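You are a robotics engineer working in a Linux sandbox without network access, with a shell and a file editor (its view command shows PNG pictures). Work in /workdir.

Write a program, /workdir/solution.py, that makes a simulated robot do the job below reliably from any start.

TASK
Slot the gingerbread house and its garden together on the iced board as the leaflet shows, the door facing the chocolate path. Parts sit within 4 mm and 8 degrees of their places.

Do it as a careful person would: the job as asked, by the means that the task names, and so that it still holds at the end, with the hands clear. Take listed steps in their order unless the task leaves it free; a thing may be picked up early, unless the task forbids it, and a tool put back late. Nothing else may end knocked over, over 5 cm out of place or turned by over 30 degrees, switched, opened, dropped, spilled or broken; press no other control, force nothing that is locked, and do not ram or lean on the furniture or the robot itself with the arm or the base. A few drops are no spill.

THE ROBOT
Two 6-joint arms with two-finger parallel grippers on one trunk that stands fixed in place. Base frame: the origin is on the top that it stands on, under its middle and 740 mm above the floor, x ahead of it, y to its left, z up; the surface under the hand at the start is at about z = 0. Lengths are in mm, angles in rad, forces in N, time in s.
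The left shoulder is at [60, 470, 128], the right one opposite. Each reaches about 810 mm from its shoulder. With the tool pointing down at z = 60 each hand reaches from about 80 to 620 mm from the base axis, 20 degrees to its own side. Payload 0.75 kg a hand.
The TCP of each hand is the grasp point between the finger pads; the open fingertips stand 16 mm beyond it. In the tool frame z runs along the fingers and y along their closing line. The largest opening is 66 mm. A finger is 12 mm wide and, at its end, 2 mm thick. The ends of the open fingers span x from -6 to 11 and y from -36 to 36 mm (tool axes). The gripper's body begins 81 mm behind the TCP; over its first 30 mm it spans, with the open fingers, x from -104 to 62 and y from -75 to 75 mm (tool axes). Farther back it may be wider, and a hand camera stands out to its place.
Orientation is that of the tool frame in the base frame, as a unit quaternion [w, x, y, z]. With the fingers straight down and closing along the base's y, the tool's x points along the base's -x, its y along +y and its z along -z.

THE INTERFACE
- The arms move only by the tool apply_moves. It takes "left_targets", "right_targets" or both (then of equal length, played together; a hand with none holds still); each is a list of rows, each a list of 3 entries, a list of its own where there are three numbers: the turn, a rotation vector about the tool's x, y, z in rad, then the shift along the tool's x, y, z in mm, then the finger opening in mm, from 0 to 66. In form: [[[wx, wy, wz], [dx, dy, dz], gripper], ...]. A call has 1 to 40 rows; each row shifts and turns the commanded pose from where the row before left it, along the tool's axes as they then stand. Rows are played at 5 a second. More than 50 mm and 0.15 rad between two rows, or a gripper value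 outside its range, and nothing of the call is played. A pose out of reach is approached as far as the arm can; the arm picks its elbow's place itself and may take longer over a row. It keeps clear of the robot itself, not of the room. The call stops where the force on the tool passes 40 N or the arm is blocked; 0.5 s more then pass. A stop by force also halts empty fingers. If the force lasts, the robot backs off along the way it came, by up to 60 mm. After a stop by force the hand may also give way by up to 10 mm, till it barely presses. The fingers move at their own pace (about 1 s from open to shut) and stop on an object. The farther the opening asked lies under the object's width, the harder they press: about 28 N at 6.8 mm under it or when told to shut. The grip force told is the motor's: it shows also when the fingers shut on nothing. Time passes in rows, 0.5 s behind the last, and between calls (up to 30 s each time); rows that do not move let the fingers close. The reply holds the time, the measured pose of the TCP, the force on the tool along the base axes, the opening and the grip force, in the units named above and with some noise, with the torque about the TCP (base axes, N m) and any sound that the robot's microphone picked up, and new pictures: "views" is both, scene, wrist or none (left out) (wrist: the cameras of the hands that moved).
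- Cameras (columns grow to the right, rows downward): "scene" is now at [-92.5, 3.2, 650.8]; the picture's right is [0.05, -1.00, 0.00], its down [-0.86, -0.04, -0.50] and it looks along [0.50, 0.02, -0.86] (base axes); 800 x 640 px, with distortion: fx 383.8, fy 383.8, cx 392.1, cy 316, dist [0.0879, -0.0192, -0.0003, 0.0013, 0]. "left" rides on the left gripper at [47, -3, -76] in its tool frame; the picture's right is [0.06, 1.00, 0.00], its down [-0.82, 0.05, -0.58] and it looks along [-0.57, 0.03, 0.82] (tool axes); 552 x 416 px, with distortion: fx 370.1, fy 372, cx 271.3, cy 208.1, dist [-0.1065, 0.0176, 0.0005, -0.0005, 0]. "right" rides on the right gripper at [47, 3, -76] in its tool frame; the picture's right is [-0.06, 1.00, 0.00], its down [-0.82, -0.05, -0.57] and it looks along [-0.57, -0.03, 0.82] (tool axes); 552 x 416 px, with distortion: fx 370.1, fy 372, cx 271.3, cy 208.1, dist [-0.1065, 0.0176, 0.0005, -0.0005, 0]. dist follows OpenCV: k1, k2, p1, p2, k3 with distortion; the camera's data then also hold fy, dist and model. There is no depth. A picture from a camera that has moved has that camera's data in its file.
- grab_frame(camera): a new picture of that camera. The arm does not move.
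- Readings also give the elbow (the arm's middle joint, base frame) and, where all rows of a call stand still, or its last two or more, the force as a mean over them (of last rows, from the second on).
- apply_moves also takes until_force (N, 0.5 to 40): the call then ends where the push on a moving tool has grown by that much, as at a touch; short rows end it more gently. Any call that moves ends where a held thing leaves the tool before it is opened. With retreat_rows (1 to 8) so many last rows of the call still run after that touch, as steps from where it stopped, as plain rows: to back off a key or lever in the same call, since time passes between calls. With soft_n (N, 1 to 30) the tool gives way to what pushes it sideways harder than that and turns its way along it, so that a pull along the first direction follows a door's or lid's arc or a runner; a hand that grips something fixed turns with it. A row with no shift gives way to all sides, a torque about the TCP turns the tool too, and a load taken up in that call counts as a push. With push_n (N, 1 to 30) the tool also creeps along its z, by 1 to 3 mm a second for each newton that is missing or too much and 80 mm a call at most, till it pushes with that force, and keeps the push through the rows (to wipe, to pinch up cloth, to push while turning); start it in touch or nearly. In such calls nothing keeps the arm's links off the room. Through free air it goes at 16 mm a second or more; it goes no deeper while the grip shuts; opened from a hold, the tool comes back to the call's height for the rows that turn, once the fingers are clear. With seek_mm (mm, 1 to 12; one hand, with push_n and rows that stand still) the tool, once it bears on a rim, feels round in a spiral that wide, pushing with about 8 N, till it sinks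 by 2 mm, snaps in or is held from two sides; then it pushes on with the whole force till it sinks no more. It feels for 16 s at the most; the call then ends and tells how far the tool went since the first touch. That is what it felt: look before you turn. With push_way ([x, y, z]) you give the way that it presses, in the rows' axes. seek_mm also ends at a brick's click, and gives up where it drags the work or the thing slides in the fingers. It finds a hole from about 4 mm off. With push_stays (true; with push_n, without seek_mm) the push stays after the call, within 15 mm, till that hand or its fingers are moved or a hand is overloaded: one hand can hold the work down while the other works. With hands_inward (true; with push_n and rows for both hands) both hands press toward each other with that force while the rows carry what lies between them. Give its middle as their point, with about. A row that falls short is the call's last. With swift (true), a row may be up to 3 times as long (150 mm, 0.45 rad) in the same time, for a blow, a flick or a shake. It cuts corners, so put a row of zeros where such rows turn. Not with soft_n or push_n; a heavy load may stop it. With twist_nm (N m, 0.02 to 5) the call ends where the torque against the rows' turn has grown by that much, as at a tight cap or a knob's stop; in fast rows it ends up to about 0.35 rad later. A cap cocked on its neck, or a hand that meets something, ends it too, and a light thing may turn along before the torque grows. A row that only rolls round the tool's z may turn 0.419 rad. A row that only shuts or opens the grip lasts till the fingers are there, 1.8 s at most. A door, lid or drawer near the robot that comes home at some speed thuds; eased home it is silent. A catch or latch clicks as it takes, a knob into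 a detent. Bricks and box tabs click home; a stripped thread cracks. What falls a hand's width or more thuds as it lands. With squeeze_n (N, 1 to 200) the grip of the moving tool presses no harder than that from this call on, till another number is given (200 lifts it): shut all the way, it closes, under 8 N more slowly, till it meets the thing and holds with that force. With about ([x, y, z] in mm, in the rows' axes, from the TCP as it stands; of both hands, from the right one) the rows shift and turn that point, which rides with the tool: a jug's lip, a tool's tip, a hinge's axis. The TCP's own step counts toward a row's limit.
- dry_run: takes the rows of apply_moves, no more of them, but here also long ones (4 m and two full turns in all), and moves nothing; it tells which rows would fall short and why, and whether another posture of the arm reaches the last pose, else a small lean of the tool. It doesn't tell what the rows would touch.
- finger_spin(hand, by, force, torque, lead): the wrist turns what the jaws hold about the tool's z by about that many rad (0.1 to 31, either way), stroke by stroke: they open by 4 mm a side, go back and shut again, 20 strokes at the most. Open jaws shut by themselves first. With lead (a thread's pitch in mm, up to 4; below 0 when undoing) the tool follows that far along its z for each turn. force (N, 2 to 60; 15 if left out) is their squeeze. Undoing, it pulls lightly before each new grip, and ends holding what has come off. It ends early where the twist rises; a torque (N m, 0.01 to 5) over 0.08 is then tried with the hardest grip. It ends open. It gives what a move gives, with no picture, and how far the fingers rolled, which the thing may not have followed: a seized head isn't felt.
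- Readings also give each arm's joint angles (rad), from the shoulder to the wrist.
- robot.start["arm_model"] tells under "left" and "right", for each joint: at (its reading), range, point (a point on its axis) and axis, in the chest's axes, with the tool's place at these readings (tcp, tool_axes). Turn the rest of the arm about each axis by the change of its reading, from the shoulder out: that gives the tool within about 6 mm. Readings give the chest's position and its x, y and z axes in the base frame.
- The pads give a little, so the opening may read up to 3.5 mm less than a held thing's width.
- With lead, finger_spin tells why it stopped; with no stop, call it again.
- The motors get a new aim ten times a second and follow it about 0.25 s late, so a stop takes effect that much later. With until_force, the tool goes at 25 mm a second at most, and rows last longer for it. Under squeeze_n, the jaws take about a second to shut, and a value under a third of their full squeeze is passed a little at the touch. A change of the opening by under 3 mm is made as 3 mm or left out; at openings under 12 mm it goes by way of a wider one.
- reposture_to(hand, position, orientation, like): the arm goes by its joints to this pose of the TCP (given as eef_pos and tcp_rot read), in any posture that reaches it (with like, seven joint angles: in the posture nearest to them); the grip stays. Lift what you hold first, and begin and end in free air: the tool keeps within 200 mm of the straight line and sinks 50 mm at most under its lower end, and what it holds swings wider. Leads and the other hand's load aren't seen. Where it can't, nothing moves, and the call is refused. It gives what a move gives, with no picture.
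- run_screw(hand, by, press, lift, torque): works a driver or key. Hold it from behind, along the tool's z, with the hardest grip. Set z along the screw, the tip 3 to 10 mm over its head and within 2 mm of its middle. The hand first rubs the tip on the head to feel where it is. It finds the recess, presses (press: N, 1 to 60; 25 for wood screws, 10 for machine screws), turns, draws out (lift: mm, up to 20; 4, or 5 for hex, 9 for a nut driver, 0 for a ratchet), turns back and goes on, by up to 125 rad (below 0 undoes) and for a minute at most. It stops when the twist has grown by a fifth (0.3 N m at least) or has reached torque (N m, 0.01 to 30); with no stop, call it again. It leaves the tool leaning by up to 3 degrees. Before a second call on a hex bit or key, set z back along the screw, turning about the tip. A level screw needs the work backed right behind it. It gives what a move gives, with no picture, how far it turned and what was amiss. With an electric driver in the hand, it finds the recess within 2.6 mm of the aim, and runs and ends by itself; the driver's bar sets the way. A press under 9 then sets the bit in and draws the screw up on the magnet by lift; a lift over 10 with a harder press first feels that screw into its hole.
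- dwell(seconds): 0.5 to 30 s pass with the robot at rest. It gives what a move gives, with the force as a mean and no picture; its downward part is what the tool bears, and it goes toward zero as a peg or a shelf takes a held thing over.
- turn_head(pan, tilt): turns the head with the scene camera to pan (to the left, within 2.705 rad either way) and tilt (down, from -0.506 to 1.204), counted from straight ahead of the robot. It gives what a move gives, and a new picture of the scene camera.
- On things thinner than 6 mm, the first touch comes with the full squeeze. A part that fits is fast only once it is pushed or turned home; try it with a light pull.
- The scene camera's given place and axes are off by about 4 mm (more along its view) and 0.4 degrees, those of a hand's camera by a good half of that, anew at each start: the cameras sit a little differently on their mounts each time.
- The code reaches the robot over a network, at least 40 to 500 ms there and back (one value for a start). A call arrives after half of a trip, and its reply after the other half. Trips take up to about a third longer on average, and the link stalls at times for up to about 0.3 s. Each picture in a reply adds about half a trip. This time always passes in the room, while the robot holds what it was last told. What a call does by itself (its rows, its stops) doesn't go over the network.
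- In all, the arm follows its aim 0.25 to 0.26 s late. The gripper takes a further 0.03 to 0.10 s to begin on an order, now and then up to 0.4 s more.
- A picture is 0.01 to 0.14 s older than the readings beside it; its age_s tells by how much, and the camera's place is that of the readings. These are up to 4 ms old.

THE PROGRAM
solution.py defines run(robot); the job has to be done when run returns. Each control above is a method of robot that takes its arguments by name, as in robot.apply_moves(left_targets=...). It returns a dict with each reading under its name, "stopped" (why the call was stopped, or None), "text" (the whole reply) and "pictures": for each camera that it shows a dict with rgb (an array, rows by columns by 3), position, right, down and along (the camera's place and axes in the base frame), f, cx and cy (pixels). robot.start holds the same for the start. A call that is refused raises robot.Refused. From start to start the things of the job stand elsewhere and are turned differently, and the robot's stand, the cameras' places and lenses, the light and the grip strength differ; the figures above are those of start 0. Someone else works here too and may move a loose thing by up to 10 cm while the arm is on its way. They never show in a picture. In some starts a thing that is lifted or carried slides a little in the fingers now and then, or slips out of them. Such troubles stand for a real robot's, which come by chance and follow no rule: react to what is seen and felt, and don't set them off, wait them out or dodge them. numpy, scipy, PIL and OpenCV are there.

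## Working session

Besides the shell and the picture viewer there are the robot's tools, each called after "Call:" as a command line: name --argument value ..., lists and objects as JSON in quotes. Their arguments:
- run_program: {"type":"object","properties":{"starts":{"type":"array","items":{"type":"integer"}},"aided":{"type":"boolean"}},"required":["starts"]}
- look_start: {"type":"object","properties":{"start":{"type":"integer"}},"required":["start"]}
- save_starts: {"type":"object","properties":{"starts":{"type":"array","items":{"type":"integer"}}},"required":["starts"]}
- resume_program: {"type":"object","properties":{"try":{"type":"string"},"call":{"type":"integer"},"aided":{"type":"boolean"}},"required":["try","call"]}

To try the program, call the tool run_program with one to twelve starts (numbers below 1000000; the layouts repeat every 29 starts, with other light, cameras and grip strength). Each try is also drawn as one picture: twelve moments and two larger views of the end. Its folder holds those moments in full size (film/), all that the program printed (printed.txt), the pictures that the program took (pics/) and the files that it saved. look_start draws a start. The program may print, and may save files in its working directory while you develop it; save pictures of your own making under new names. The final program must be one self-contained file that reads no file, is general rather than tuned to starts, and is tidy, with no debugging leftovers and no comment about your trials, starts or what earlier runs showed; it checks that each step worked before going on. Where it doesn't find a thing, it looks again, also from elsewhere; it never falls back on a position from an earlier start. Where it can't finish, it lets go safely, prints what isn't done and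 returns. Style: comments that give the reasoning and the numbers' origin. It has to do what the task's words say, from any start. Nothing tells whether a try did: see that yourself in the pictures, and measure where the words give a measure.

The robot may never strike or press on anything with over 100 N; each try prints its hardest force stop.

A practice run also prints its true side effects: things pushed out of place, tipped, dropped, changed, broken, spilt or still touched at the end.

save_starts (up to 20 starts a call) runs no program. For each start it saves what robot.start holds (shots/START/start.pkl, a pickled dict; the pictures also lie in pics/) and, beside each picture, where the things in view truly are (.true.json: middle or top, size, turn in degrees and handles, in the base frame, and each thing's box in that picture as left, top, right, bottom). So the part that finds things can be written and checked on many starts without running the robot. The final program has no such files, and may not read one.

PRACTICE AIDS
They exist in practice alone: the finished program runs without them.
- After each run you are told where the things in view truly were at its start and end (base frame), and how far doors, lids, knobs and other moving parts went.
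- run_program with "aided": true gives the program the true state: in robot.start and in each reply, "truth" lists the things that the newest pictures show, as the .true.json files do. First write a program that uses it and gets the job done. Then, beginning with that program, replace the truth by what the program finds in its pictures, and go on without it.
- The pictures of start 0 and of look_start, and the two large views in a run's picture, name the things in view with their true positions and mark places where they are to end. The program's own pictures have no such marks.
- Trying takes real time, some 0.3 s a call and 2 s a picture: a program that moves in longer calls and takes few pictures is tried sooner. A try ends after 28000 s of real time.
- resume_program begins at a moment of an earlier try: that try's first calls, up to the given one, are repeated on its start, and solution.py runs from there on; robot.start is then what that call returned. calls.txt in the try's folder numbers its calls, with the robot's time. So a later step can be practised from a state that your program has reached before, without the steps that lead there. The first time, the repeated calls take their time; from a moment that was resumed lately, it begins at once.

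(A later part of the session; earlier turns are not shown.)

```bash
cd /workdir && cat src/30_vision.py
```

```text
# --------------------------------------------------------------------------- seeing

class Thing:
    """A shape at a pose. It rides along with its parent: the board, a stand or a hand."""

    def __init__(self, name, shape, T=np.eye(4), parent=None):
        self.name, self.shape, self.parent = name, shape, parent
        self.T = T

    @property
    def T(self):
        return self.local if self.parent is None else self.parent.T @ self.local

    @T.setter
    def T(self, T):
        self.local = T if self.parent is None else inverse(self.parent.T) @ T

    def ride(self, parent):
        T, self.parent = self.T, parent
        self.T = T

    def carriers(self):
        return [self] + (self.parent.carriers() if isinstance(self.parent, Thing) else [])

    def solids(self, T=None):
        T = self.T if T is None else T
        return [(solid, T @ frame) for solid, frame in self.shape.solids]

    def middle(self):
        return apply(self.T, self.shape.middle())


def solids_of(things):
    return [solid for thing in things for solid in thing.solids()]


def hidden(points, eye, solids, margin):
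    result = np.zeros(len(points), bool)
    if not len(points):
        return result
    # All sight lines lie in a tube round the middle one; solids outside it are skipped.
    middle = points.mean(0)
    tube, way, length = norm(points - middle).max() + margin, unit(middle - eye), norm(middle - eye)
    for solid, T in solids:
        centre = T[:3, :3] @ solid.middle + T[:3, 3] - eye
        aside = centre - way * min(max(centre @ way, 0), length)
        if aside @ aside < (tube + solid.radius) ** 2:
            result |= solid.hides((points - T[:3, 3]) @ T[:3, :3], (eye - T[:3, 3]) @ T[:3, :3], margin)
    return result


def camera_pose(picture):
    return pose(axes_from(picture["along"], picture["right"]), picture["position"])


class Camera:
    """A pinhole camera at the pose T, and the robot's solids as they then stand."""

    def __init__(self, picture, T, robot_solids):
        self.T, self.size = T, np.array(picture["rgb"].shape[1::-1])
        self.focal, self.centre = np.array([picture["f"], picture["fy"]]), np.array([picture["cx"], picture["cy"]])
        self.robot = [(solid, inverse(T) @ frame) for solid, frame in robot_solids]

    def pixels(self, points):
        """Of points in the camera's own axes."""
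        return points[..., :2] / np.maximum(points[..., 2:], 1) * self.focal + self.centre

    def sees(self, points, solids, border=6):
        local = apply(inverse(self.T), points)
        uv = self.pixels(local)
        seen = (local[:, 2] > 30) & (uv > border).all(1) & (uv < self.size - border).all(1)
        seen[seen] = ~hidden(local[seen], np.zeros(3), self.robot, 1.5)
        seen[seen] = ~hidden(points[seen], self.T[:3, 3], solids, 0.5)
        return seen

    def visible_marks(self, thing, others):
        """Those of the thing's marks that should show, in its own axes."""
        marks, eye = thing.shape.marks, apply(inverse(thing.T), self.T[:3, 3])
        rays = unit(eye - marks["point"])
        keep = ((marks["face"] * rays).sum(1) >= marks["least"]) & ((marks["back"] * rays).sum(1) <= 0)
        keep &= np.abs((marks["along"] * rays).sum(1)) < 0.95
        # Start each sight line clear of the surface that the mark lies on.
        starts = marks["point"] + rays * (2 + 2 * marks["radius"][:, None])
        keep[keep] = ~hidden(starts[keep], eye, thing.shape.solids, -0.6)
        keep[keep] = self.sees(apply(thing.T, starts[keep]), solids_of(t for t in others if t is not thing))
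        return marks[keep]

    def edges(self, marks, T):
        """For marks on a thing at T: their pixels, the edges' outward normals, and px of that per mm of shift."""
        local = inverse(self.T) @ T
        points = apply(local, marks["point"])
        uv = self.pixels(points)
        way = unit(self.pixels(points + 0.1 * marks["along"] @ local[:3, :3].T) - uv)
        normal = way[:, ::-1] * (-1, 1)
        gain = normal * self.focal / points[:, 2:]
        gain = np.column_stack([gain, -(gain * points[:, :2]).sum(1) / points[:, 2]])
        return uv + normal * marks["radius"][:, None] * self.focal / points[:, 2:], normal, gain @ self.T[:3, :3].T


class View(Camera):
    """A picture, freed of its distortion."""

    def __init__(self, picture, T, robot_solids):
        super().__init__(picture, T, robot_solids)
        K = np.array([[self.focal[0], 0, self.centre[0]], [0, self.focal[1], self.centre[1]], [0, 0, 1]])
        maps = cv2.initUndistortRectifyMap(K, np.array(picture["dist"], float), None, K, tuple(self.size), cv2.CV_32FC1)
        self.rgb = cv2.remap(picture["rgb"], *maps, cv2.INTER_CUBIC, borderMode=cv2.BORDER_REPLICATE)
        r, g, b = cv2.split(cv2.GaussianBlur(self.rgb.astype(np.float32), (0, 0), 0.6))
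        top, low = np.maximum(np.maximum(r, g), b) + 12, np.minimum(np.minimum(r, g), b) + 12
        # For each colour, a linear mix that falls at its edge, which places that edge without bias,
        # and a cue that does not depend on exposure and falls by about 1 there, which vouches for it.
        strength, light = 1 - low / top, np.log(b + 12)
        redness = cv2.morphologyEx((r + b - 2 * g) / top, cv2.MORPH_CLOSE,      # a white swirl on red counts as red
                                   cv2.getStructuringElement(cv2.MORPH_ELLIPSE, (7, 7)))
        self.mixes = cv2.merge([0.3 * r - b, b, 0.5 * r - g, g - r, b])
        self.cues = cv2.merge([np.clip(strength, 0.3, 0.7) / 0.3, light / 0.5, np.clip(redness, 0.2, 0.6) / 0.25,
                               np.clip((g - r) / top, -0.15, 0.2) / 0.25, light / 0.3])
        # Where each colour may be claimed: a stick only where the picture is pale and not dark.
        self.claim = np.ones_like(self.cues)
        self.claim[..., EITHER] = np.clip((0.3 - strength) / 0.1, 0, 1) * (top > 75)

    def discounting(self, things):
        """This view for seeking something else: the colours of these things are spoken for."""
        other = copy.copy(self)
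        other.claim = self.claim.copy()
        for thing, (colour, taken) in itertools.product(things, ((BROWN, [BROWN, WHITE]), (RED, [RED, BROWN]))):
            points = apply(inverse(self.T) @ thing.T, thing.shape.marks["point"][thing.shape.marks["colour"] == colour])
            if len(points) and points[:, 2].min() > 30:
                hull, mask = cv2.convexHull(np.int32(self.pixels(points))), np.zeros(self.size[::-1], np.uint8)
                cv2.fillConvexPoly(mask, hull, 1)
                cv2.polylines(mask, [hull], True, 1, int(6 * self.focal[0] / points[:, 2].mean()) + 1)
                for channel in taken:
                    other.claim[mask > 0, channel] = 0
        return other

    def patches(self, colours):
        """Where the picture is plainly one of these (brown or red) and not spoken for."""
        return np.uint8(np.any([self.cues[..., c] * self.claim[..., c] > {BROWN: 1.8, RED: 1.25}[c] for c in colours], 0))

    def near_patch(self, points, colour, distance):
        local = apply(inverse(self.T), points)
        u, v = np.clip(self.pixels(local), 0, self.size - 1).astype(int).T
        gaps = cv2.distanceTransform(1 - self.patches([colour]), cv2.DIST_L2, 3)
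        return gaps[v, u] * np.abs(local[:, 2]) / self.focal[0] < distance

    def match(self, marks, uv, normal, span):
        """Each mark's best edge within span px along its normal: how far off it is, and how clear (0 to 1)."""
        run = np.arange(-span - 2, span + 3)
        spots = (uv[:, None] + run[:, None] * normal[:, None]).astype(np.float32)
        rows = np.arange(len(uv))
        mix, cue = (cv2.remap(image, spots, None, cv2.INTER_LINEAR, borderMode=cv2.BORDER_REPLICATE)
                    [rows, :, marks["colour"]] for image in (self.mixes, self.cues))
        either = marks["colour"] == EITHER
        fall = mix[:, :-2] - mix[:, 2:]
        clear = np.maximum(cue[:, :-4], cue[:, 1:-3]) - np.minimum(cue[:, 3:-1], cue[:, 4:])
        fall[either], clear[either] = np.abs(fall[either]), np.abs(cue[either, :-4] - cue[either, 4:])
        before, here, after, clear = fall[:, :-2], fall[:, 1:-1], fall[:, 2:], np.clip(clear, 0, 1)
        clear = clear * ((here >= before) & (here > after) & (here > 5) & (clear > 0.25))
        best = (clear * np.exp(-(run[2:-2] / (span + 1)) ** 2)).argmax(1)
        before, here, after = before[rows, best], here[rows, best], after[rows, best]
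        return run[2:-2][best] + 0.5 * (before - after) / np.minimum(before - 2 * here + after, -1e-6), clear[rows, best]

    def support(self, thing, others):
        """The share of the thing's visible marks that lie on a fitting edge, and how many are visible."""
        marks = self.visible_marks(thing, others)
        if not len(marks):
            return 0.0, 0
        offset, clear = self.match(marks, *self.edges(marks, thing.T)[:2], 2)
        return float(np.mean(np.minimum(2 * clear, 1) * np.exp(-(offset / 1.5) ** 2))), len(marks)

    def contrast(self, marks, poses, reach):
        """For each pose, how well the colours reach mm to either side of the marks' edges agree with them."""
        local = (inverse(self.T) @ poses).astype(np.float32)
        R, eye = local[:, :3, :3], inverse(local)[:, :3, 3].astype(np.float32)
        point, along, face, back = (marks[field].T.astype(np.float32) for field in ("point", "along", "face", "back"))
        shows = ((eye @ face - (face * point).sum(0) >= marks["least"] * norm(eye)[:, None])
                 & (eye @ back <= (back * point).sum(0)))
        shows &= (marks["radius"] == 0) | (2.6 * marks["radius"] > reach)      # fine piping only misleads a coarse search
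        x, y, z = np.moveaxis(R @ point + local[:, :3, 3:], 1, 0)
        dx, dy, dz = np.moveaxis(R @ along, 1, 0)
        scale = np.float32(self.focal[0]) / np.maximum(z, 30)
        nx, ny = y * dz - z * dy, z * dx - x * dz
        length = np.hypot(nx, ny) + np.float32(1e-6)
        nx, ny = nx / length, ny / length
        radius = marks["radius"].astype(np.float32)
        cells = []
        for aside in (np.where(radius > 0, 0, -reach).astype(np.float32), radius + reach):
            u = np.clip((x + aside * nx) * scale + np.float32(self.centre[0] + 0.5), 0, self.size[0] - 1)
            v = np.clip((y + aside * ny) * scale + np.float32(self.centre[1] + 0.5), 0, self.size[1] - 1)
            cells.append((v.astype(int) * self.size[0] + u.astype(int)) * 5 + marks["colour"])
        fall = self.cues.take(cells[0]) - self.cues.take(cells[1])
        fall = np.clip(np.where(marks["colour"] == EITHER, np.abs(fall), fall), -0.3, 1) * self.claim.take(cells[0])
        return (fall * shows).sum(1) / (shows.sum(1) + 3)


class Doubt:
    """How far a thing or a camera may be from where it is thought to be: standard deviations of
    shifts (mm) along and turns (degrees) about the axes of frame."""

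    def __init__(self, subject, frame, shifts, turns):
        self.subject, self.frame = subject, frame
        self.sigma = np.r_[np.broadcast_to(shifts, 3), np.broadcast_to(turns, 3) * DEG]

    def slopes(self, camera, thing, points, gain):
        """Pixels by which these marks move for each of the six steps."""
        sense = -1 if self.subject is camera else self.subject in thing.carriers()
        R = self.frame[:3, :3]
        return sense * np.hstack([gain @ R, np.cross(points - self.frame[:3, 3], gain) @ R])


def fit(views, things, others, doubts, begun=0.0):
    """Moves the doubted things and cameras till the things' marks lie on the pictures' edges:
    Gauss-Newton with a narrowing search, in which edges that are far off count for little.
    begun are the steps already made. It tells the sum of all steps' squares, in standard deviations."""
    sigma = np.concatenate([doubt.sigma for doubt in doubts])
    total = np.zeros(len(sigma)) + begun
    for stage, span in enumerate((6, 4, 3, 2, 2)):
        if stage % 3 == 0:
            seen = [(view, thing, view.visible_marks(thing, others)) for view in views for thing in things]
        slopes, offsets, clears = [np.zeros((0, len(sigma)))], [[]], [[]]
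        for view, thing, marks in seen:
            if len(marks):
                uv, normal, gain = view.edges(marks, thing.T)
                offset, clear = view.match(marks, uv, normal, span)
                points = apply(thing.T, marks["point"])
                slopes.append(np.hstack([doubt.slopes(view, thing, points, gain) for doubt in doubts]))
                offsets.append(offset * (clear > 0))
                clears.append(clear)
        J, offset, clear = np.vstack(slopes), np.concatenate(offsets), np.concatenate(clears)
        step = np.zeros(len(sigma))
        for _ in range(6):
            weight = clear / (1 + ((offset - J @ step) / (0.45 * span)) ** 2) ** 2 / (0.5 * span) ** 2
            step = np.linalg.solve(J.T * weight @ J + np.diag(sigma ** -2), J.T @ (weight * offset) - total / sigma ** 2)
        total += step
        for doubt, part in zip(doubts, step.reshape(-1, 6)):
            doubt.subject.T = doubt.frame @ twist(part) @ inverse(doubt.frame) @ doubt.subject.T
    return ((total / sigma) ** 2).sum()


def ranked(views, marks, poses, reach, count, penalty=0.0):
    """The indices of the poses that suit the pictures best; marks holds one set for each view."""
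    chunks = np.array_split(poses, 1 + len(poses) * max(map(len, marks)) // 200000)
    scores = np.mean([np.concatenate([view.contrast(own, chunk, np.float32(reach)) for chunk in chunks])
                      for view, own in zip(views, marks)], 0)
    return np.argsort(penalty - scores)[:count]


def unlike(poses, shape, distance, count):
    """The indices of the first poses that differ from all earlier ones by more than distance."""
    points = apply(poses, shape.skin[::1 + len(shape.skin) // 12])
    left, chosen = np.arange(len(poses)), []
    while len(left) and len(chosen) < count:
        chosen.append(left[0])
        left = left[norm(points[left] - points[left[0]]).mean(1) > distance]
    return chosen


def joint_support(views, thing, others):
    shares, counts = np.transpose([view.support(thing, others) for view in views])
    return shares @ counts / (counts.sum() + 5)


def locate(views, thing, others, doubt):
    """Finds the thing within the doubt about it and tells its support. Repeating patterns would trap
    a plain fit, so a narrowing swarm of random poses goes first, and the best few are fitted."""
    start, frame, random = thing.T, doubt.frame, np.random.default_rng(1)
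    marks = [random.permutation(view.visible_marks(thing, others))[:160] for view in views]
    if sum(map(len, marks)) < 8:
        return 0.0
    steps, reach = np.zeros((1, 6)), min(max(doubt.sigma[:3].max(), 1.5), 3.0)
    for scale, share in ((1.3, 1), (0.5, 0.8), (0.25, 0.5)):
        steps = np.vstack([steps, random.choice(steps, 1500) + scale * doubt.sigma * random.normal(size=(1500, 6))])
        poses = frame @ twist(steps) @ inverse(frame) @ start
        order = ranked(views, marks, poses, max(share * reach, 1.0), 200, 0.004 * ((steps / doubt.sigma) ** 2).sum(1))
        steps = steps[order[unlike(poses[order], thing.shape, scale * reach, 20)]]
    results = []
    for step in np.vstack([steps[:3], np.zeros(6)]):
        thing.T = frame @ twist(step) @ inverse(frame) @ start
        strain = fit(views, [thing], others, [doubt], step)
        results.append((joint_support(views, thing, others), strain, thing.T))
    support, _, thing.T = max(results, key=lambda result: result[0] - 0.003 * result[1])
    return support


def overlap(shape, poses, things):
    """How deep the shape, at each of these poses, would stick in the things or in the table."""
    points = apply(poses, shape.skin[::1 + len(shape.skin) // 60])
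    depth = -points[..., 2].min(-1)
    for solid, T in solids_of(things):
        depth = np.maximum(depth, -solid.distance(apply(inverse(T), points)).min(-1))
    return depth


def hunt(views, thing, others, poses, shifts, turns, give, tries=8):
    """Finds the thing near one of very many poses, which more and more marks thin out. It may not stick
    deeper than give in what else is known. It tells how well both edges and colours suit it, from 0 to 1."""
    marks = np.random.default_rng(0).permutation(thing.shape.marks)
    for used, count in ((80, 5000), (500, 1000)):
        poses = poses[ranked(views, [marks[:used]] * len(views), poses, 3, count)] if len(poses) else poses
    poses = poses[overlap(thing.shape, poses, others) < give]
    results = [(0.0, thing.T)]
    for thing.T in poses[unlike(poses, thing.shape, 8, tries)]:
        support = locate(views, thing, others, Doubt(thing, shift(thing.middle()), shifts, turns))
        colours = np.mean([view.contrast(view.visible_marks(thing, others), thing.T[None], np.float32(2))
                           for view in views])
        results.append((np.sqrt(support * max(colours, 0)), thing.T))
    score, thing.T = max(results, key=lambda result: result[0])
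    return score


def camera_doubt(camera):
    """What is left after calibration: the arm's play and sag."""
    return Doubt(camera, camera.T, 1.0, 0.3)


def information(camera, subject, landmarks, others):
    """What a picture would tell of the subject's pose, when the landmarks have to fix the camera's own."""
    doubts = [Doubt(subject, shift(subject.middle()), 1, 1), camera_doubt(camera)]
    H = np.diag(np.r_[np.zeros(6), doubts[1].sigma ** -2])
    for thing in [subject] + landmarks:
        marks = camera.visible_marks(thing, others)
        if len(marks):
            points, gain = apply(thing.T, marks["point"]), camera.edges(marks, thing.T)[2]
            J = np.hstack([doubt.slopes(camera, thing, points, gain) for doubt in doubts])
            H += J.T @ J / 3.0 ** 2         # neighbouring marks err alike, so each counts as 3 px
    return H[:6, :6] - H[:6, 6:] @ np.linalg.solve(H[6:, 6:], H[6:, :6])
```

```bash
cd /workdir && cat src/40_room.py src/50_arm.py
```

```text
# --------------------------------------------------------------------------- the room

class Kind:
    """What is known of one sort of part: its shape, how it can rest, and where it can be pinched.
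    A pinch is a point, the line along which the fingers close, the width there and a cost."""

    def __init__(self, shape, faces=(), pinches=(), rests=(np.eye(4), FLAT), twin_sides=True, red_spot=None):
        self.shape, self.rests, self.can_lie = shape, rests, np.ptp(shape.skin[:, 1]) < 10
        self.heft = np.prod(np.sort(np.ptp(shape.skin, axis=0))[1:]) / 12000       # about 1 for a wall
        self.spot, self.colour = (shape.middle(), BROWN) if red_spot is None else (np.array(red_spot), RED)
        self.turns = spin(Z, [0, 180] if twin_sides else [0])
        self.pinches = [((x, 0, z), Y, 8.0, 0.0) for x, z in faces] + list(pinches)


def both_sides(*points):
    return [(sense * x, z) for x, z in points for sense in (-1, 1)]


def across(x, z, width):
    """A pinch on the rim, for a part that lies flat. It holds less surely than one on the faces."""
    return (x, 0, z), X, width, 1.5


GABLE_GRIPS = dict(faces=[(0, 98), (0, 85)] + both_sides((22, 84), (42, 66), (52, 50), (28, 12)),
                   pinches=[across(-57.3, 28, 15.4), across(57.3, 28, 15.4)])
KINDS = {
    "wall": Kind(wall_shape(), [(0, 74), (0, 60), (0, 16)] + both_sides((20, 72), (45, 30)),
                 [across(-53.3, 60, 17.4), across(53.3, 60, 17.4)]),
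    "door gable": Kind(gable_shape(True), **GABLE_GRIPS),
    "window gable": Kind(gable_shape(False), **GABLE_GRIPS),
    "roof panel": Kind(roof_shape(), rests=[np.eye(4), spin(Y, 155), spin(Y, -158)], twin_sides=False,
                       pinches=[((50, 0, z), rot(Z, angle * DEG) @ X, 20, cost)
                                for angle in range(0, 180, 30) for z, cost in ((17, 0), (20, 0.5))]
                       + [((x, y, 4), Z, 8, 3) for x, y in ((16, 0), (76, 0), (46, -55), (46, 55))]),
    "chimney": Kind(chimney_shape(), rests=[np.eye(4), FLAT, spin(Y, 90), spin(X, 180)],
                    pinches=[((0, 0, z), way, width, 0) for z in (30, 22) for way, width in ((Y, 28), (X, 38))]),
    "tree": Kind(tree_shape(), [(0, 76), (0, 54), (0, 32), (0, 11)], [across(0, 10, 24)]),
    "man": Kind(man_shape(), [(0, 78), (0, 58), (0, 42), (0, 10)], [across(0, 46, 24.6), across(0, 79, 24.6)]),
    "snowman": Kind(snowman_shape(), [(0, 78), (0, 62), (0, 36), (0, 12)], [across(0, 34, 41.6), across(0, 62, 29.6)]),
    "lollipop": Kind(lollipop_shape(), red_spot=(0, 0, 58),
                     rests=[spin(X, lean) @ spin(Z, roll) for lean in range(40, 125, 16) for roll in range(0, 180, 30)],
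                     pinches=[((x, 0, 60), Y, 9, abs(x) / 12) for x in (0, -12, 12)] + [((0, 0, 58), X, 30, 1)]
                     + [((0, 0, z), rot(Z, angle * DEG) @ X, 6.5, cost)
                        for angle in (0, 15, 45, 90, 135, 165) for z, cost in ((33, 0.7), (15, 1.5))]),
    "fence": Kind(fence_shape(), [(0, 33), (0, 12)] + both_sides((20, 30)), [((0, 0, 25), Z, 50, 1.5)]),
}

# The kit comes packed: which part stands in which slot (x, y) of the rack and the tray.
RACK_SLOTS = [("wall", 0, -100), ("wall", 0, -50), ("door gable", 0, 0), ("window gable", 0, 50),
              ("snowman", 120, -100), ("man", 120, -50), ("tree", 120, 0), ("tree", 120, 50)]
TRAY_SLOTS = [("fence", 0, 0), ("fence", 0, 50)]
TRAY_HOLES = [(-32, -57), (20, -57)]
SLOT_FLOOR = 8.0
LOOSE = ["roof panel", "roof panel", "chimney", "lollipop", "lollipop"]
TABLE = (60, 620, -560, 560)        # the part of the table that the hands can work on
FOUND = 0.42                        # support from which a thing counts as seen; plain wood gives 0.1 to 0.3


class Place:
    """Where a part belongs, in the board's axes. It goes in along its own z, depth mm from the first
    touch, and point (its own axes) has to find the way. Anchors are the places and spots that it sits on."""

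    def __init__(self, name, T, depth=SLOT_DEPTH, point=(0, 0, 0), anchors=()):
        self.name, self.T, self.depth, self.point, self.anchors = name, T, depth, np.array(point, float), anchors
        self.part = None

    def goal(self, board):
        """Its pose in the room, moved along with the anchors: they have some play in their own slots."""
        if not self.anchors:
            return board.T @ self.T
        spots = np.array([spot for _, spot in self.anchors], float)
        moved = np.array([apply(place.part.local @ inverse(place.T), spot) for place, spot in self.anchors])
        span, middle = spots[1] - spots[0], spots.mean(0)
        turn = np.cross(span, moved[1] - moved[0])[2] / (span @ span)
        return board.T @ pose(rot(Z, turn), (*moved.mean(0)[:2], middle[2])) @ shift(-middle) @ self.T

    def miss(self, part, board):
        """How far the part is from this place: mm at its middle or its foot, and degrees."""
        errors = inverse(board.T @ self.T) @ part.T @ part.kind.turns
        error = errors[norm(turn_of(errors)).argmin()]
        points = np.array([part.shape.middle(), self.point])
        return norm(apply(error, points) - points).max(), norm(turn_of(error)) / DEG

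    def done(self, board):
        return self.part is not None and np.less(self.miss(self.part, board), (4, 8)).all()


def leaflet_steps():
    """The leaflet's nine steps. The slots were measured on the board, which they are marked out on."""
    def in_slots(name, *spots, yaw=0):
        return [Place(name, level(x, y, BOARD_TOP - SLOT_DEPTH, yaw)) for x, y in spots]

    walls = in_slots("wall", (-45, 35), (45, 35), yaw=90)
    gables = [Place(name, level(0, y, BOARD_TOP), 80, (0, 0, 40), [(wall, (wall.T[0, 3], y, 80)) for wall in walls])
              for name, y in (("door gable", -5), ("window gable", 75))]
    roofs = [Place("roof panel", level(0, 35, BOARD_TOP + APEX, yaw) @ spin(Y, SLOPE) @ shift(X), 16, (30, 0, 0),
                   [(gable, (x, gable.T[1, 3], 130)) for gable in gables]) for yaw, x in ((0, 30), (180, -30))]
    chimney = Place("chimney", level(0, 35, 142.6), 10, (0, 0, 5), [(roof, (0, y, 148)) for roof, y in zip(roofs, (-35, 105))])
    return [walls, gables, roofs, [chimney], in_slots("tree", (-116, 60), (116, 60)),
            in_slots("man", (-112, -45)) + in_slots("snowman", (112, -45)),
            in_slots("lollipop", (-36, -75), (36, -75)), in_slots("fence", (-98, -100), (98, -100))]


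class Part(Thing):
    def __init__(self, name, T=np.eye(4), parent=None):
        super().__init__(name, KINDS[name].shape, T, parent)
        self.kind, self.place, self.known = KINDS[name], None, False


class Room:
    """Where everything is thought to be."""

    def __init__(self):
        self.board, self.leaflet = Thing("board", board_shape()), Thing("leaflet", leaflet_shape())
        self.rack = Thing("rack", stand_shape(-78, 163, -131, 76))
        self.tray = Thing("tray", stand_shape(-57, 198, -161, 71))
        self.fittings = []
        self.parts = [Part(name, level(x, y, SLOT_FLOOR), stand) for stand, slots in
                      ((self.rack, RACK_SLOTS), (self.tray, TRAY_SLOTS)) for name, x, y in slots]
        self.parts += [Part(name) for name in LOOSE]
        self.steps = leaflet_steps()

    def things(self, *without):
        return [thing for thing in self.fittings + [p for p in self.parts if p.known] if thing not in without]

    def relief(self, without):
        """A function for the height of what lies under points: a stand, the board, a flat part or the table."""
        xs, ys = np.arange(TABLE[0] - 90, TABLE[1] + 90, 2), np.arange(TABLE[2] - 90, TABLE[3] + 90, 2)
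        heights = np.zeros((len(xs), len(ys)))
        for thing in self.things(without, self.leaflet):
            points = apply(thing.T, thing.shape.skin)
            if points[:, 2].max() < 50:
                top = np.median(points[points[:, 2] > np.median(points[:, 2]) - 0.1, 2])
                cover = np.zeros(heights.shape, np.uint8)
                cv2.fillConvexPoly(cover, cv2.convexHull(np.int32((points[:, 1::-1] - (ys[0], xs[0])) / 2)), 1)
                heights = np.maximum(heights, cv2.erode(cover, np.ones((5, 5))) * top)
        limit = np.array(heights.shape) - 1
        return lambda at: heights[tuple(np.moveaxis(np.clip((at[..., :2] - (xs[0], ys[0])) / 2, 0, limit).astype(int), -1, 0))]

    def suspects(self, view):
        """Patches of biscuit brown or sweet red that nothing known accounts for, largest first: points 15 mm over the table."""
        patches = view.discounting(self.things()).patches([BROWN, RED])
        _, _, sizes, middles = cv2.connectedComponentsWithStats(cv2.morphologyEx(patches, cv2.MORPH_CLOSE, np.ones((3, 3))))
        rays = np.column_stack([(middles - view.centre) / view.focal, np.ones(len(middles))]) @ view.T[:3, :3].T
        depths = (15 - view.T[2, 3]) / np.minimum(rays[:, 2], -1e-3)
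        points, areas = view.T[:3, 3] + rays * depths[:, None], sizes[:, cv2.CC_STAT_AREA] * (depths / view.focal[0]) ** 2
        # A sweet on a wall covers some 40 square mm, a lollipop's disc 250 to 700.
        keep = (areas > 130) & (points[:, :2] > TABLE[::2]).all(1) & (points[:, :2] < TABLE[1::2]).all(1)
        keep &= ~hidden(points - 30 * X, view.T[:3, 3], self.leaflet.solids(), 0)
        keep[0] = False
        return points[keep][np.argsort(-areas[keep])]

    def pick(self, part, arm):
        self.lose(part)
        part.ride(arm)
        part.known, arm.load = True, part

    def lose(self, part):
        if part.place:
            part.place.part = part.place = None
        part.ride(None)
        part.known = False

    def note(self, part):
        """Notes what a part that is at rest rides on, and the place that it sits in."""
        self.lose(part)
        part.known = True
        for stand in (self.board, self.rack, self.tray):
            if stand.shape.solids[0][0].distance(apply(inverse(stand.T), part.middle() * (1, 1, 0))) < 1:
                part.ride(stand)
        for place in itertools.chain(*self.steps):
            if place.name == part.name and not place.part and np.less(place.miss(part, self.board), (15, 20)).all():
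                part.place, place.part = place, part

    def group(self, thing):
        """A fitting with all that rides on it as one thing, and the other things."""
        members = [thing] + [part for part in self.parts if part.parent is thing]
        return Thing(thing.name, joined(members, thing.T), thing.T), self.things(*members)

    def refit(self, views, thing):
        """Follows a small shift of a fitting, and tells if it was seen."""
        group, others = self.group(thing)
        seen = locate(views, group, others, Doubt(group, group.T, (3, 3, 0.05), (0.02, 0.02, 1))) > FOUND
        if seen:
            thing.T = level(*group.T[:2, 3], 0, turn_of(group.T)[2] / DEG)
        return seen

    def find_fitting(self, view, thing):
        """Finds the board, the leaflet or a stand in an overview, and tells if its place is known.
        A stand is told by what it carries; when it is empty, it no longer matters."""
        riders, stand = [part for part in self.parts if part.parent is thing], thing in (self.rack, self.tray)
        if thing in self.fittings and (self.refit([view], thing) or stand and not riders):
            return True
        group, others = self.group(thing)
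        view = view.discounting(others)
        step = 4.5 if stand else 8.5
        spots = grid(np.arange(TABLE[0], TABLE[1] + 60, step), np.arange(*TABLE[2:], step), [0])
        if stand:
            spots = spots[view.near_patch(spots + 30 * Z, BROWN, 20)]
        yaws = np.arange(0, 360, 5) if thing is self.board else np.arange(-135, -44, 3.5)
        poses = (shift(spots)[:, None] @ spin(Z, yaws)).reshape(-1, 4, 4)
        if hunt([view], group, others, poses, (4, 4, 1), (0.2, 0.2, 2), 8) > 0.3:
            thing.T = level(*group.T[:2, 3], 0, turn_of(group.T)[2] / DEG)
            self.fittings += [thing] * (thing not in self.fittings)
            for part in riders:
                part.known = True
        return thing in self.fittings

    def find_part(self, views, part, near, radius):
        """Seeks a part within radius of near, in any way that it can have come to rest, and tells its score."""
        views, ground, kind = [view.discounting(self.things(part)) for view in views], self.relief(part), part.kind

        def plausible(points):
            return np.all([view.near_patch(points, kind.colour, 10) for view in views], 0)

        spots = grid(*2 * [np.arange(-radius, radius, 4)], [0]) + (*near[:2], 0)
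        spots = spots[np.any([plausible(spots + height * Z) for height in (5, 20, 35, 50, 65)], 0)]
        poses = [self.tray.T @ level(x, y, SLOT_FLOOR) @ spin(Z, np.arange(0, 180, 15))
                 for x, y in TRAY_HOLES if part.name == "lollipop"]
        for turned in (spin(Z, np.arange(0, 360, 9))[:, None] @ np.array(kind.rests) @ shift(-kind.spot)).reshape(-1, 4, 4):
            feet = spots[:, None] + apply(turned, part.shape.skin[::1 + len(part.shape.skin) // 30])
            settled = spots + Z * (ground(feet) - feet[..., 2]).max(1)[:, None]
            poses.append(shift(settled) @ turned)
        poses = np.concatenate(poses)
        return hunt(views, part, self.things(part), poses[plausible(apply(poses, kind.spot))], 2.5, 6, 11)


# --------------------------------------------------------------------------- moving

SQUEEZE = 6.0       # N; biscuit cracks at about 20 N, and two hands may hold one piece at a time
LEVER = np.array([450., 450, 350, 150, 200, 80])        # about how far each joint moves the hand, in mm per rad


def extent(side, a, b):
    """How far the tool shifts and turns from joint angles a to b, at its fastest rate."""
    T = forward(side, np.linspace(a, b, 9))
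    steps = inverse(T[:-1]) @ T[1:]
    return 8 * norm(steps[:, :3, 3]).max(), max(8 * norm(turn_of(steps)).max(), np.abs(b - a).max())


def dead_band(q):
    """By how much a joint's aim has to lead it before it gives way, backward and forward. This is
    friction as the readings show it, lopsided by the weight that shoulder and elbow carry."""
    reach = UPPER_ARM[0] * np.cos(q[1]) + UPPER_ARM[2] * np.sin(q[1]) + FOREARM * np.sin(q[1] + q[2])
    return np.array([[-3.5, -0.095 * reach, -16, -4, -6, -3], [3.5, 0, 4, 4, 6, 3]]) / 1000


class Arm:
    """One arm. Its true joint angles q are the motors' plus offsets that calibration finds."""

    def __init__(self, robot, side, both):
        self.robot, self.side, self.both = robot, side, both
        self.lens = robot.start["pictures"][side]
        self.camera = self.mount = inverse(read_tool(robot.start, side)) @ camera_pose(self.lens)
        self.offset, self.opening = np.zeros(6), 66.0
        self.load = self.grip = None
        self.margin = 35.0      # till it is calibrated, the hand may be 25 mm from where it is read
        self.read(robot.start)
        self.aim, self.band = self.motors, dead_band(self.q)

    def read(self, reply):
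        self.motors, self.gap = read_joints(reply, self.side), reply[self.side + "_finger_gap"]
        self.q = self.motors + self.offset
        self.T = forward(self.side, self.q)

    def solids(self):
        return arm_solids(self.side, self.q, self.gap)

    def clearance(self, q, solids):
        cargo = None if self.load is None else apply(self.load.local, self.load.shape.skin)
        return clearance(self.side, q, max(self.opening, self.gap * bool(self.load)), solids, cargo)

    def held_by(self):
        """The grip as it has turned out, in an array of one."""
        grips = np.array([self.grip])
        grips["T"], grips["cost"] = inverse(self.load.local), 0
        return grips

    def call(self, control, **arguments):
        try:
            reply = control(**arguments)
        except self.robot.Refused as refusal:
            raise Trouble(f"a move was refused: {refusal}") from refusal
        for arm in self.both:
            arm.read(reply)
        return reply

    def rezero(self):
        """Rows count from the commanded pose, which no reading tells; this sets it to the measured one."""
        self.aim, self.band = self.motors, dead_band(self.q)
        T = forward(self.side, self.aim)
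        x, y, z, w = Rotation.from_matrix(T[:3, :3]).as_quat()
        self.call(self.robot.reposture_to, hand=self.side, position=T[:3, 3].tolist(), orientation=[w, x, y, z],
                  like=np.insert(self.aim * JOINT_SIGN[self.side], 2, 0).tolist())

    def play(self, aims, **options):
        """Commands these motor angles, one in each row."""
        for chunk in np.array_split(aims, 1 + (len(aims) - 1) // 40):
            T = forward(self.side, np.vstack([self.aim, chunk]))
            rows = [[turn_of(step).tolist(), step[:3, 3].tolist(), self.opening] for step in inverse(T[:-1]) @ T[1:]]
            reply = self.call(self.robot.apply_moves, **{self.side + "_targets": rows}, **options)
            self.aim = chunk[-1]
            if reply["stopped"] or "out of reach" in reply["text"]:
                self.rezero()
                raise Trouble(f"the {self.side} arm stopped: {reply['stopped'] or 'out of reach'}")
        return reply

    def rest(self, rows, **options):
        """Aims at the middle of the dead band, where the joints do not creep."""
        return self.play([self.motors + self.band.mean(0)] * rows, **options)

    def set_opening(self, opening):
        if opening != self.opening:
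            self.opening = float(opening)
            self.rest(7, squeeze_n=SQUEEZE)

    def travel(self, path):
        """Follows straight lines in joint space, at up to 150 mm/s, easing into each corner."""
        aims = []
        for a, b in zip(path, path[1:]):
            distance, turn = extent(self.side, a, b)
            count = int(max(distance / 30, turn / 0.12)) + 3
            pace = np.minimum(np.minimum(np.arange(count) + 1, count - np.arange(count)), 3)
            forward_share = np.clip(0.5 + (b - a) / 0.04, 0, 1)
            for q in a + np.outer(np.cumsum(pace) / pace.sum(), b - a):
                back, ahead = dead_band(q)
                aims.append(q - self.offset + back + (ahead - back) * forward_share)
        self.play(aims + aims[-1:])
        self.band = dead_band(self.q)

    def nudge(self, goal, point):
        """One small step toward a tool pose. The robot ignores turns under about 0.6 degrees,
        so if the tool is aligned that well, the three big joints alone bring point (tool axes) home."""
        step = solve_joints(self.side, goal) - self.q
        J = jacobian(self.side, self.q)
        J = J[:3] + np.cross(J[3:].T, self.T[:3, :3] @ point).T
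        if norm(turn_of(inverse(self.T) @ goal)) < 0.7 * DEG:
            step = np.r_[np.linalg.solve(J[:, :3], apply(goal, point) - apply(self.T, point)), 0, 0, 0]
        if np.abs(step).max() > 0.1 or norm(J @ step) > 25:
            raise Trouble(f"the {self.side} arm is far from where it should be")
        moving, way, joints = np.abs(step) * (norm(J.T) + 60) > 0.3, (step > 0).astype(int), np.arange(6)
        self.play([self.motors + step * moving + np.where(moving, self.band[way, joints], self.band.mean(0))])
        # What lead was left over is the better figure for the next step that way.
        self.band[way, joints] = np.where(moving, self.aim - self.motors, self.band[way, joints])

    def miss(self, goal, point):
        return apply(goal, point) - apply(self.T, point)

    def settle(self, goal, point, way):
        """Brings point within 0.6 mm of its goal across way, the direction in which it will go on."""
        if norm(self.miss(goal, point)) > 8 or norm(turn_of(inverse(self.T) @ goal)) > 2.5 * DEG:
            self.travel([self.q, solve_joints(self.side, goal)])
        for attempt in range(8):
            miss = self.miss(goal, point)
            if (norm(np.cross(miss, way)) < 0.6 + 0.07 * attempt and abs(miss @ way) < 2.5
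                    and norm(turn_of(inverse(self.T) @ goal)) < 0.9 * DEG):
                break
            self.nudge(goal, point)

    def slide(self, goal, point, way, pace):
        """Goes along way to goal in steps of pace mm, keeping point on its line, and tells how far short it ended.
        The arm yields about 3.6 N a mm, so giving up after 3.5 mm of lost motion limits the push to some 15 N."""
        lost = 0.0
        for _ in range(int(2 * abs(self.miss(goal, point) @ way) / pace) + 8):
            left = self.miss(goal, point) @ way
            if left < 0.6 or lost > 3.5:
                break
            step = min(left, max(left / 3, 2.0), pace if lost < 1 else 2.0)
            self.nudge(shift((step - left) * way) @ goal, point)
            made = left - self.miss(goal, point) @ way
            lost = max(lost + step - made - 0.5 * made, 0)
        if lost > 3.5:
            self.band = dead_band(self.q)
        return self.miss(goal, point) @ way
```

```bash
cd /workdir && cat src/60_plan.py
```

```text
# --------------------------------------------------------------------------- keeping clear

FAR = 40.0      # gaps wider than this are all alike


def post(x, y, radius, height):
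    return Solid((x - radius, -height, y - radius), (x + radius, 0, y + radius), [circle(x, y, radius)]), FLAT


# The table, the trunk, and the room's wall, which stands about 130 mm to the left of the left shoulder.
FURNITURE = [(Solid((-900, -900, -300), (900, 900, 0)), np.eye(4)), post(-30, 0, 60, 700),
             (Solid((-900, 585, 0), (900, 900, 900)), np.eye(4))]
SHOULDER_ZONES = [post(x, y, 115, 450) for x, y, _ in SHOULDER.values()]       # the robot refuses a hand in there


def gaps(points, radii, solids):
    """For each set of balls, the narrowest gap to any of the solids."""
    result = np.full(len(points), FAR)
    low, high = points.min(1) - np.max(radii), points.max(1) + np.max(radii)
    for solid, T in solids:
        centre, half = T[:3, :3] @ solid.middle + T[:3, 3], np.abs(T[:3, :3]) @ solid.half
        near = norm(np.maximum(np.maximum(low - centre, centre - high) - half, 0)) < np.maximum(result, 1e-9)
        if near.any():
            local = (points[near] - T[:3, 3]) @ T[:3, :3]
            result[near] = np.minimum(result[near], (solid.distance(local) - radii).min(1))
    return result


def clearance(side, q, opening, solids, cargo=None):
    """For each set of joint angles, how near the arm comes to anything; cargo are points in the tool's axes."""
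    *frames, tool = links(side, q)
    limbs = np.concatenate([apply(frame, balls) for frame, balls in zip(frames, LINK_BALLS)], 1)
    result = gaps(limbs, LINK_RADIUS, solids + FURNITURE)
    hand = hand_at(tool, opening)
    solids, split = solids + FURNITURE + SHOULDER_ZONES, 2 * len(FINGER_BALLS)
    groups = [(hand[:, :split], HAND_BALLS[:split, 3]), (hand[:, split:], HAND_BALLS[split:, 3])]
    for points, radii in groups + ([] if cargo is None else [(apply(tool, cargo), 1.0)]):
        result = np.minimum(result, gaps(points, radii, solids))
    return result


def plan_path(side, start, goal, gap_at, margin, random):
    """A path of straight lines in joint space that keeps margin; near its ends only what they keep themselves.
    It is the shortest way through a cloud of poses, whose lines are checked only when they are wanted."""
    ends = np.array([start, goal])
    end_gaps = gap_at(ends)

    def clear(q):
        away = norm((q[:, None] - ends) * LEVER)
        return gap_at(q) >= np.minimum(margin, (end_gaps - 1 + margin / 100 * away).min(1))

    def line_clear(a, b):
        distance, turn = extent(side, a, b)
        q = np.linspace(a, b, int((distance + 130 * turn) / 12) + 3)[1:-1]
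        return clear(q[len(q) // 8::4]).all() and clear(q).all()

    if line_clear(start, goal):
        return [start, goal]
    nodes, checked = ends, {(0, 1): False}
    tools, between = forward(side, ends)[:, None], forward(side, np.linspace(start, goal, 6)[1:-1])[:, None]
    steps = np.outer([30, 70, 130, 200], Z)
    fresh = np.concatenate([shift(steps) @ tools, tools @ shift(-steps), shift(steps) @ between]).reshape(-1, 4, 4)
    fresh = solve_joints(side, fresh)
    for spread in (0.25, 0.45, 0.7):
        fresh = np.vstack([fresh, start + random.random((30, 1)) * (goal - start) + random.normal(0, spread, (30, 6))])
        fresh = np.clip(fresh, JOINT_LOW, JOINT_HIGH)
        nodes, fresh = np.vstack([nodes, fresh[clear(fresh)]]), fresh[:0]
        lengths = norm((nodes[:, None] - nodes) * LEVER) + 40
        for _ in range(60):
            for (i, j), good in checked.items():
                if not good:
                    lengths[i, j] = lengths[j, i] = 0
            came_from = dijkstra(lengths, indices=1, return_predecessors=True)[1]
            if came_from[0] < 0:
                break
            chain = [0]
            while chain[-1] != 1:
                chain.append(came_from[chain[-1]])
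            for line in map(tuple, np.sort(np.column_stack([chain[:-1], chain[1:]]))):
                if line not in checked:
                    checked[line] = line_clear(*nodes[list(line)])
                if not checked[line]:
                    break
            else:
                return list(nodes[chain])
    return None


def viewpoints(arm, target, solids, distances, lowest):
    """Joint angles from which the arm's camera faces target, from all round and at least lowest degrees up.
    The target lies 22 degrees off the tool's axis, in the part of the picture that the fingers leave free."""
    azimuth, elevation, distance = grid(np.arange(0, 360, 24), np.arange(lowest, 80, 16), distances).T
    rays = -(rot(Z, azimuth * DEG) @ rot(Y, -elevation * DEG))[:, :, 0]
    eyes = pose(axes_from(rays, Z), target - rays * distance[:, None])
    q = solve_joints(arm.side, eyes[:, None] @ spin(Z, np.arange(0, 360, 45)) @ spin(Y, 22) @ shift(-arm.camera[:3, 3]))
    effort = np.where(joint_room(q) > 0.05, norm((q - arm.q) * LEVER), np.inf)
    chosen = []
    for _ in range(3):      # the handiest roll that is clear
        rows = np.flatnonzero(np.isfinite(effort).any(1))
        best = effort[rows].argmin(1)
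        good = clearance(arm.side, q[rows, best], 66, solids) >= min(arm.margin + 6, FAR)
        chosen += list(q[rows, best][good])
        effort[rows, best], effort[rows[good]] = np.inf, np.inf
    return np.reshape(chosen, (-1, 6))


# --------------------------------------------------------------------------- choosing grips
# A grip is the tool's pose in the part's axes, the width pinched, how far back
# along the tool the open fingers are clear of the part, and a cost.

GRIP = np.dtype([("T", float, (4, 4)), ("width", float), ("back", float), ("cost", float)])
SPARE = 7.0         # the fingers need to open at least so much beyond the part
TILTS = np.r_[np.arange(0, 360, 15), -22.5, -7.5, 7.5, 22.5] - 90


def way_out(shape, grips):
    """Sets how far each grip has to back off, and tells which fit the part, both shut and on that way."""
    radii = np.where(HAND_SLIDE.any(1), 0, HAND_BALLS[:, 3] + 4)
    free = gaps(hand_at(grips["T"], grips["width"]), radii, shape.solids) > -1
    going, points = free.copy(), hand_at(grips["T"], grips["width"] + SPARE)
    for back in range(0, 121, 6):
        if going.any():
            gap = gaps(points[going] - back * grips["T"][going, None, :3, 2], radii, shape.solids)
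            grips["back"][going], free[going] = back, gap > 1.5
            going[going] = (gap > 1.5) & (gap < 11)
    return free & ~going


@functools.cache
def all_grips(kind):
    """All round each pinch, most finely from above, and either way round."""
    grips = []
    for point, line, width, cost in kind.pinches:
        frames = pose(axes_from(line, Z if abs(line[2]) < 0.5 else X), point) @ spin(X, 90)
        frames = (frames @ spin(Y, TILTS))[:, None] @ spin(Z, [0, 180])
        for T in frames.reshape(-1, 4, 4) @ shift(-PINCH):
            grips.append((T, width, 0, cost))
            # For a part that lies on the table, the fingertips may pass its middle by under 3 mm only.
            down = np.cross(line, Z) * np.sign(np.cross(line, Z) @ T[:3, 2])
            if kind.can_lie and width != 8 and down @ T[:3, 2] > 0.5:
                beyond = ((apply(T, FINGER_TIP) - point) @ down).max()
                grips.append((shift((2.7 - beyond) * down) @ T, width, 0, cost + 0.5))
    grips = np.array(grips, GRIP)
    grips = grips[way_out(kind.shape, grips)]
    grips["cost"] += grips["back"] / 100
    return grips


def reach_cost(side, kind, P, grips, slack=0.0):
    """The joint angles for holding a part at P by the grips, and a cost: for joints near their
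    limits and for the twist that the part's weight puts on the pinch. Out of reach it is infinite."""
    tool = P @ grips["T"]
    q = solve_joints(side, tool)
    room = joint_room(q) + slack
    arm = apply(P, kind.shape.middle()) - apply(tool, PINCH)
    twisting = np.abs((np.cross(arm, Z) * tool[..., :3, 1]).sum(-1)) * kind.heft / 20
    return q, np.where(room > 0, 0.12 / (np.abs(room) + 0.05) + twisting, np.inf)


def dock_cost(side, kind, P, lift, grips, solids, slack=0.0):
    """The cost of each grip for taking up or setting down a part at P: the open hand
    must be able to come and go along its own axis, and the shut one along lift."""
    q, cost = reach_cost(side, kind, P, grips, slack)
    tool, gap = P @ grips["T"], np.full(len(grips), FAR)
    for back, up in ((0, 0), (1, 0), (0, 1), (0.5, 0), (0, 0.5)):
        good = np.flatnonzero(np.isfinite(cost))
        if not len(good):
            break
        there = solve_joints(side, shift(up * lift) @ tool[good] @ shift(np.outer(-back * grips["back"][good], Z)))
        width = grips["width"][good]
        gap[good] = np.minimum(gap[good], clearance(side, there, width + (0 if up else SPARE), solids))
        fine = (joint_room(there) > -slack) & (np.abs(there - q[good]).max(1) < 0.9) & (gap[good] > 1 - 15 * slack)
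        cost[good[~fine]] = np.inf
    return cost + 6 / (np.clip(gap, 0, 20) + 1)


def hands_apart(grip, others):
    """How far the hand on one grip stays from the other hand on each of the others, as either comes or goes."""
    gap = np.full(len(others), FAR)
    for own_back, other_back in ((0, 0), (0, 0.5), (0.5, 0), (0, 1), (1, 0)):
        good = np.flatnonzero(gap > 3)
        if len(good):
            own = grip["T"] @ shift(-own_back * grip["back"] * Z)
            T = others["T"][good] @ shift(np.outer(-other_back * others["back"][good], Z))
            points = hand_at(T, others["width"][good] + SPARE)
            gap[good] = np.minimum(gap[good], gaps(points, HAND_BALLS[:, 3], hand_solids(own, grip["width"] + SPARE)))
    return gap


def best_few(grips, cost, count):
    """The cheapest feasible grips, with this cost added to their own."""
    grips = grips.copy()
    grips["cost"] += cost
    grips = grips[np.argsort(grips["cost"])[:count]]
    return grips[np.isfinite(grips["cost"])]


# How a part gets to its place: which arm holds it by which grip and, unless that grip will do, the
# pose at which it is passed on: to a second grip in the air, or by being set down.
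Route = collections.namedtuple("Route", "cost side grip via second", defaults=(None, None))
NO_ROUTE = Route(np.inf, None, None)
OTHER = {"left": "right", "right": "left"}


def route_by_handover(kind, side, firsts, seconds, solids, random):
    """The best pose over the middle of the table at which side passes the part to the other hand; low is safer."""
    count, best = 2500, NO_ROUTE
    lean = Rotation.random(count, random).as_rotvec() * random.random((count, 1))
    H = (pose(rot(Z, random.uniform(0, 7, count)) @ rot(lean), random.uniform((120, -130, 80), (420, 130, 300), (count, 3)))
         @ shift(-kind.shape.middle()))
    H = H[gaps(apply(H, kind.shape.skin[::4]), 0, solids + FURNITURE) > 30]
    reach = {}
    for first in firsts:
        if not len(seconds) or first["cost"] + seconds["cost"].min() + 2 > best.cost:
            break
        apart = hands_apart(first, seconds)
        for index in np.argsort(np.where(apart > 3, seconds["cost"] + 12 / np.maximum(apart, 1), np.inf))[:3]:
            if apart[index] <= 3:
                break
            second = seconds[index]
            if index not in reach:
                reach[index] = reach_cost(OTHER[side], kind, H, second)
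            (q1, cost1), (q2, cost2) = reach_cost(side, kind, H, first), reach[index]
            cost = first["cost"] + second["cost"] + 12 / apart[index] + cost1 + cost2 + H[:, 2, 3] / 200
            tries = np.argsort(cost)[:40]
            tries = tries[cost[tries] < best.cost]
            for own, q, grip in ((side, q1, first), (OTHER[side], q2, second)):
                if len(tries):
                    back = solve_joints(own, H[tries] @ grip["T"] @ shift(-grip["back"] * Z))
                    gap = np.minimum(*(clearance(own, at, grip["width"] + SPARE, solids) for at in (q[tries], back)))
                    tries = tries[(gap > 18) & (joint_room(back) > 0.03) & (np.abs(back - q[tries]).max(1) < 0.9)]
            for k in tries:
                giver = arm_solids(side, q1[k], first["width"])
                taker = arm_solids(OTHER[side], q2[k], second["width"])
                if min(clearance(OTHER[side], q2[k, None], 66, giver[:3]), clearance(side, q1[k, None], 66, taker[:3])) > 15:
                    best = Route(cost[k], side, first, H[k], second)
                    break
    return best


def table_poses(kind, rest, solids):
    """Poses in which the part lies on free table."""
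    poses = (shift(grid(np.arange(90, 540, 20), np.arange(-300, 301, 30), [0]))[:, None]
             @ spin(Z, np.arange(0, 360, 30))).reshape(-1, 4, 4)
    poses = poses @ shift(-apply(rest, kind.shape.skin)[:, 2].min() * Z) @ rest @ shift(-kind.shape.middle() * (1, 1, 0))
    skin = kind.shape.skin[::1 + len(kind.shape.skin) // 60]
    return poses[gaps(apply(poses, skin), 0, solids + FURNITURE[1:] + SHOULDER_ZONES) > 14]


def route_by_table(kind, side, firsts, seconds, solids, poses):
    """The best of the poses for side to set the part down, so that an arm can take it by one of its seconds."""
    best = NO_ROUTE
    for taker, goals in seconds.items():
        if not len(goals) or not len(firsts) or not len(poses):
            continue
        steps = ((side, firsts), (taker, goals))
        hope = sum((reach_cost(arm, kind, poses[:, None], grips[:12])[1] + grips["cost"][:12]).min(1) for arm, grips in steps)
        for k in np.argsort(hope)[:40:2]:
            if hope[k] + 1 > best.cost:
                break
            first, second = (grips["cost"] + dock_cost(arm, kind, poses[k], 25 * Z, grips, solids) for arm, grips in steps)
            if first.min() + second.min() < best.cost:
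                best = Route(first.min() + second.min(), side, firsts[first.argmin()], poses[k])
    return best


HOVER = 18.0        # how far over its first touch a part is held to be looked at


def lift_of(part):
    """The straight move that frees a part from where it rests."""
    return 28 * Z if part.place is None else (part.place.depth + HOVER) * part.T[:3, 2]


def place_costs(side, kind, goal, place, grips, solids, slack=0.0):
    """For each way round that the part can sit, the cost of each grip there."""
    return np.array([dock_cost(side, kind, goal @ turn, (place.depth + HOVER) * goal[:3, 2], grips, solids, slack)
                     for turn in kind.turns])


def find_route(room, part, place, held):
    """The cheapest Route to the place. held is None, or the side and the grip that have the part now;
    that grip is judged more leniently, so that a little play in it does not overturn the plan."""
    kind, solids, goal = part.kind, solids_of(room.things(part)), place.goal(room.board)
    grips, routes, random = all_grips(kind), [NO_ROUTE], np.random.default_rng(0)
    if held:
        side, grip = held
        firsts = {side: grip}
        routes.append(Route(place_costs(side, kind, goal, place, grip, solids, 0.06).min() - 3, side, grip[0]))
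        if np.isfinite(routes[-1].cost):
            return routes[-1]
    at_place = {side: place_costs(side, kind, goal, place, grips, solids).min(0) for side in OTHER}
    seconds = {side: best_few(grips, cost, 50) for side, cost in at_place.items()}
    if not held:
        at_start = {side: dock_cost(side, kind, part.T, lift_of(part), grips, solids) for side in OTHER}
        firsts = {side: best_few(grips, cost, 30) for side, cost in at_start.items()}
        for side in OTHER:
            routes += [Route(grip["cost"], side, grip) for grip in best_few(grips, at_start[side] + at_place[side], 1)]
    # Passing a part on costs as much as a very tight grip would.
    for side in firsts if min(route.cost for route in routes) > 8 else ():
        passes = [route_by_handover(kind, side, firsts[side], seconds[OTHER[side]], solids, random)]
        if part.name in ("roof panel", "chimney"):
            passes.append(route_by_table(kind, side, firsts[side], seconds, solids, table_poses(kind, np.eye(4), solids)))
        routes += [route._replace(cost=route.cost + 3) for route in passes]
    # Failing that, the other hand takes it by any plain grip, and the search starts again from there.
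    for side in firsts if min(route.cost for route in routes) == np.inf and any(map(len, seconds.values())) else ():
        plain = best_few(grips, random.random(len(grips)), 60)
        routes.append(route_by_handover(kind, side, firsts[side], plain, solids, random))
    return min(routes, key=lambda route: route.cost)
```

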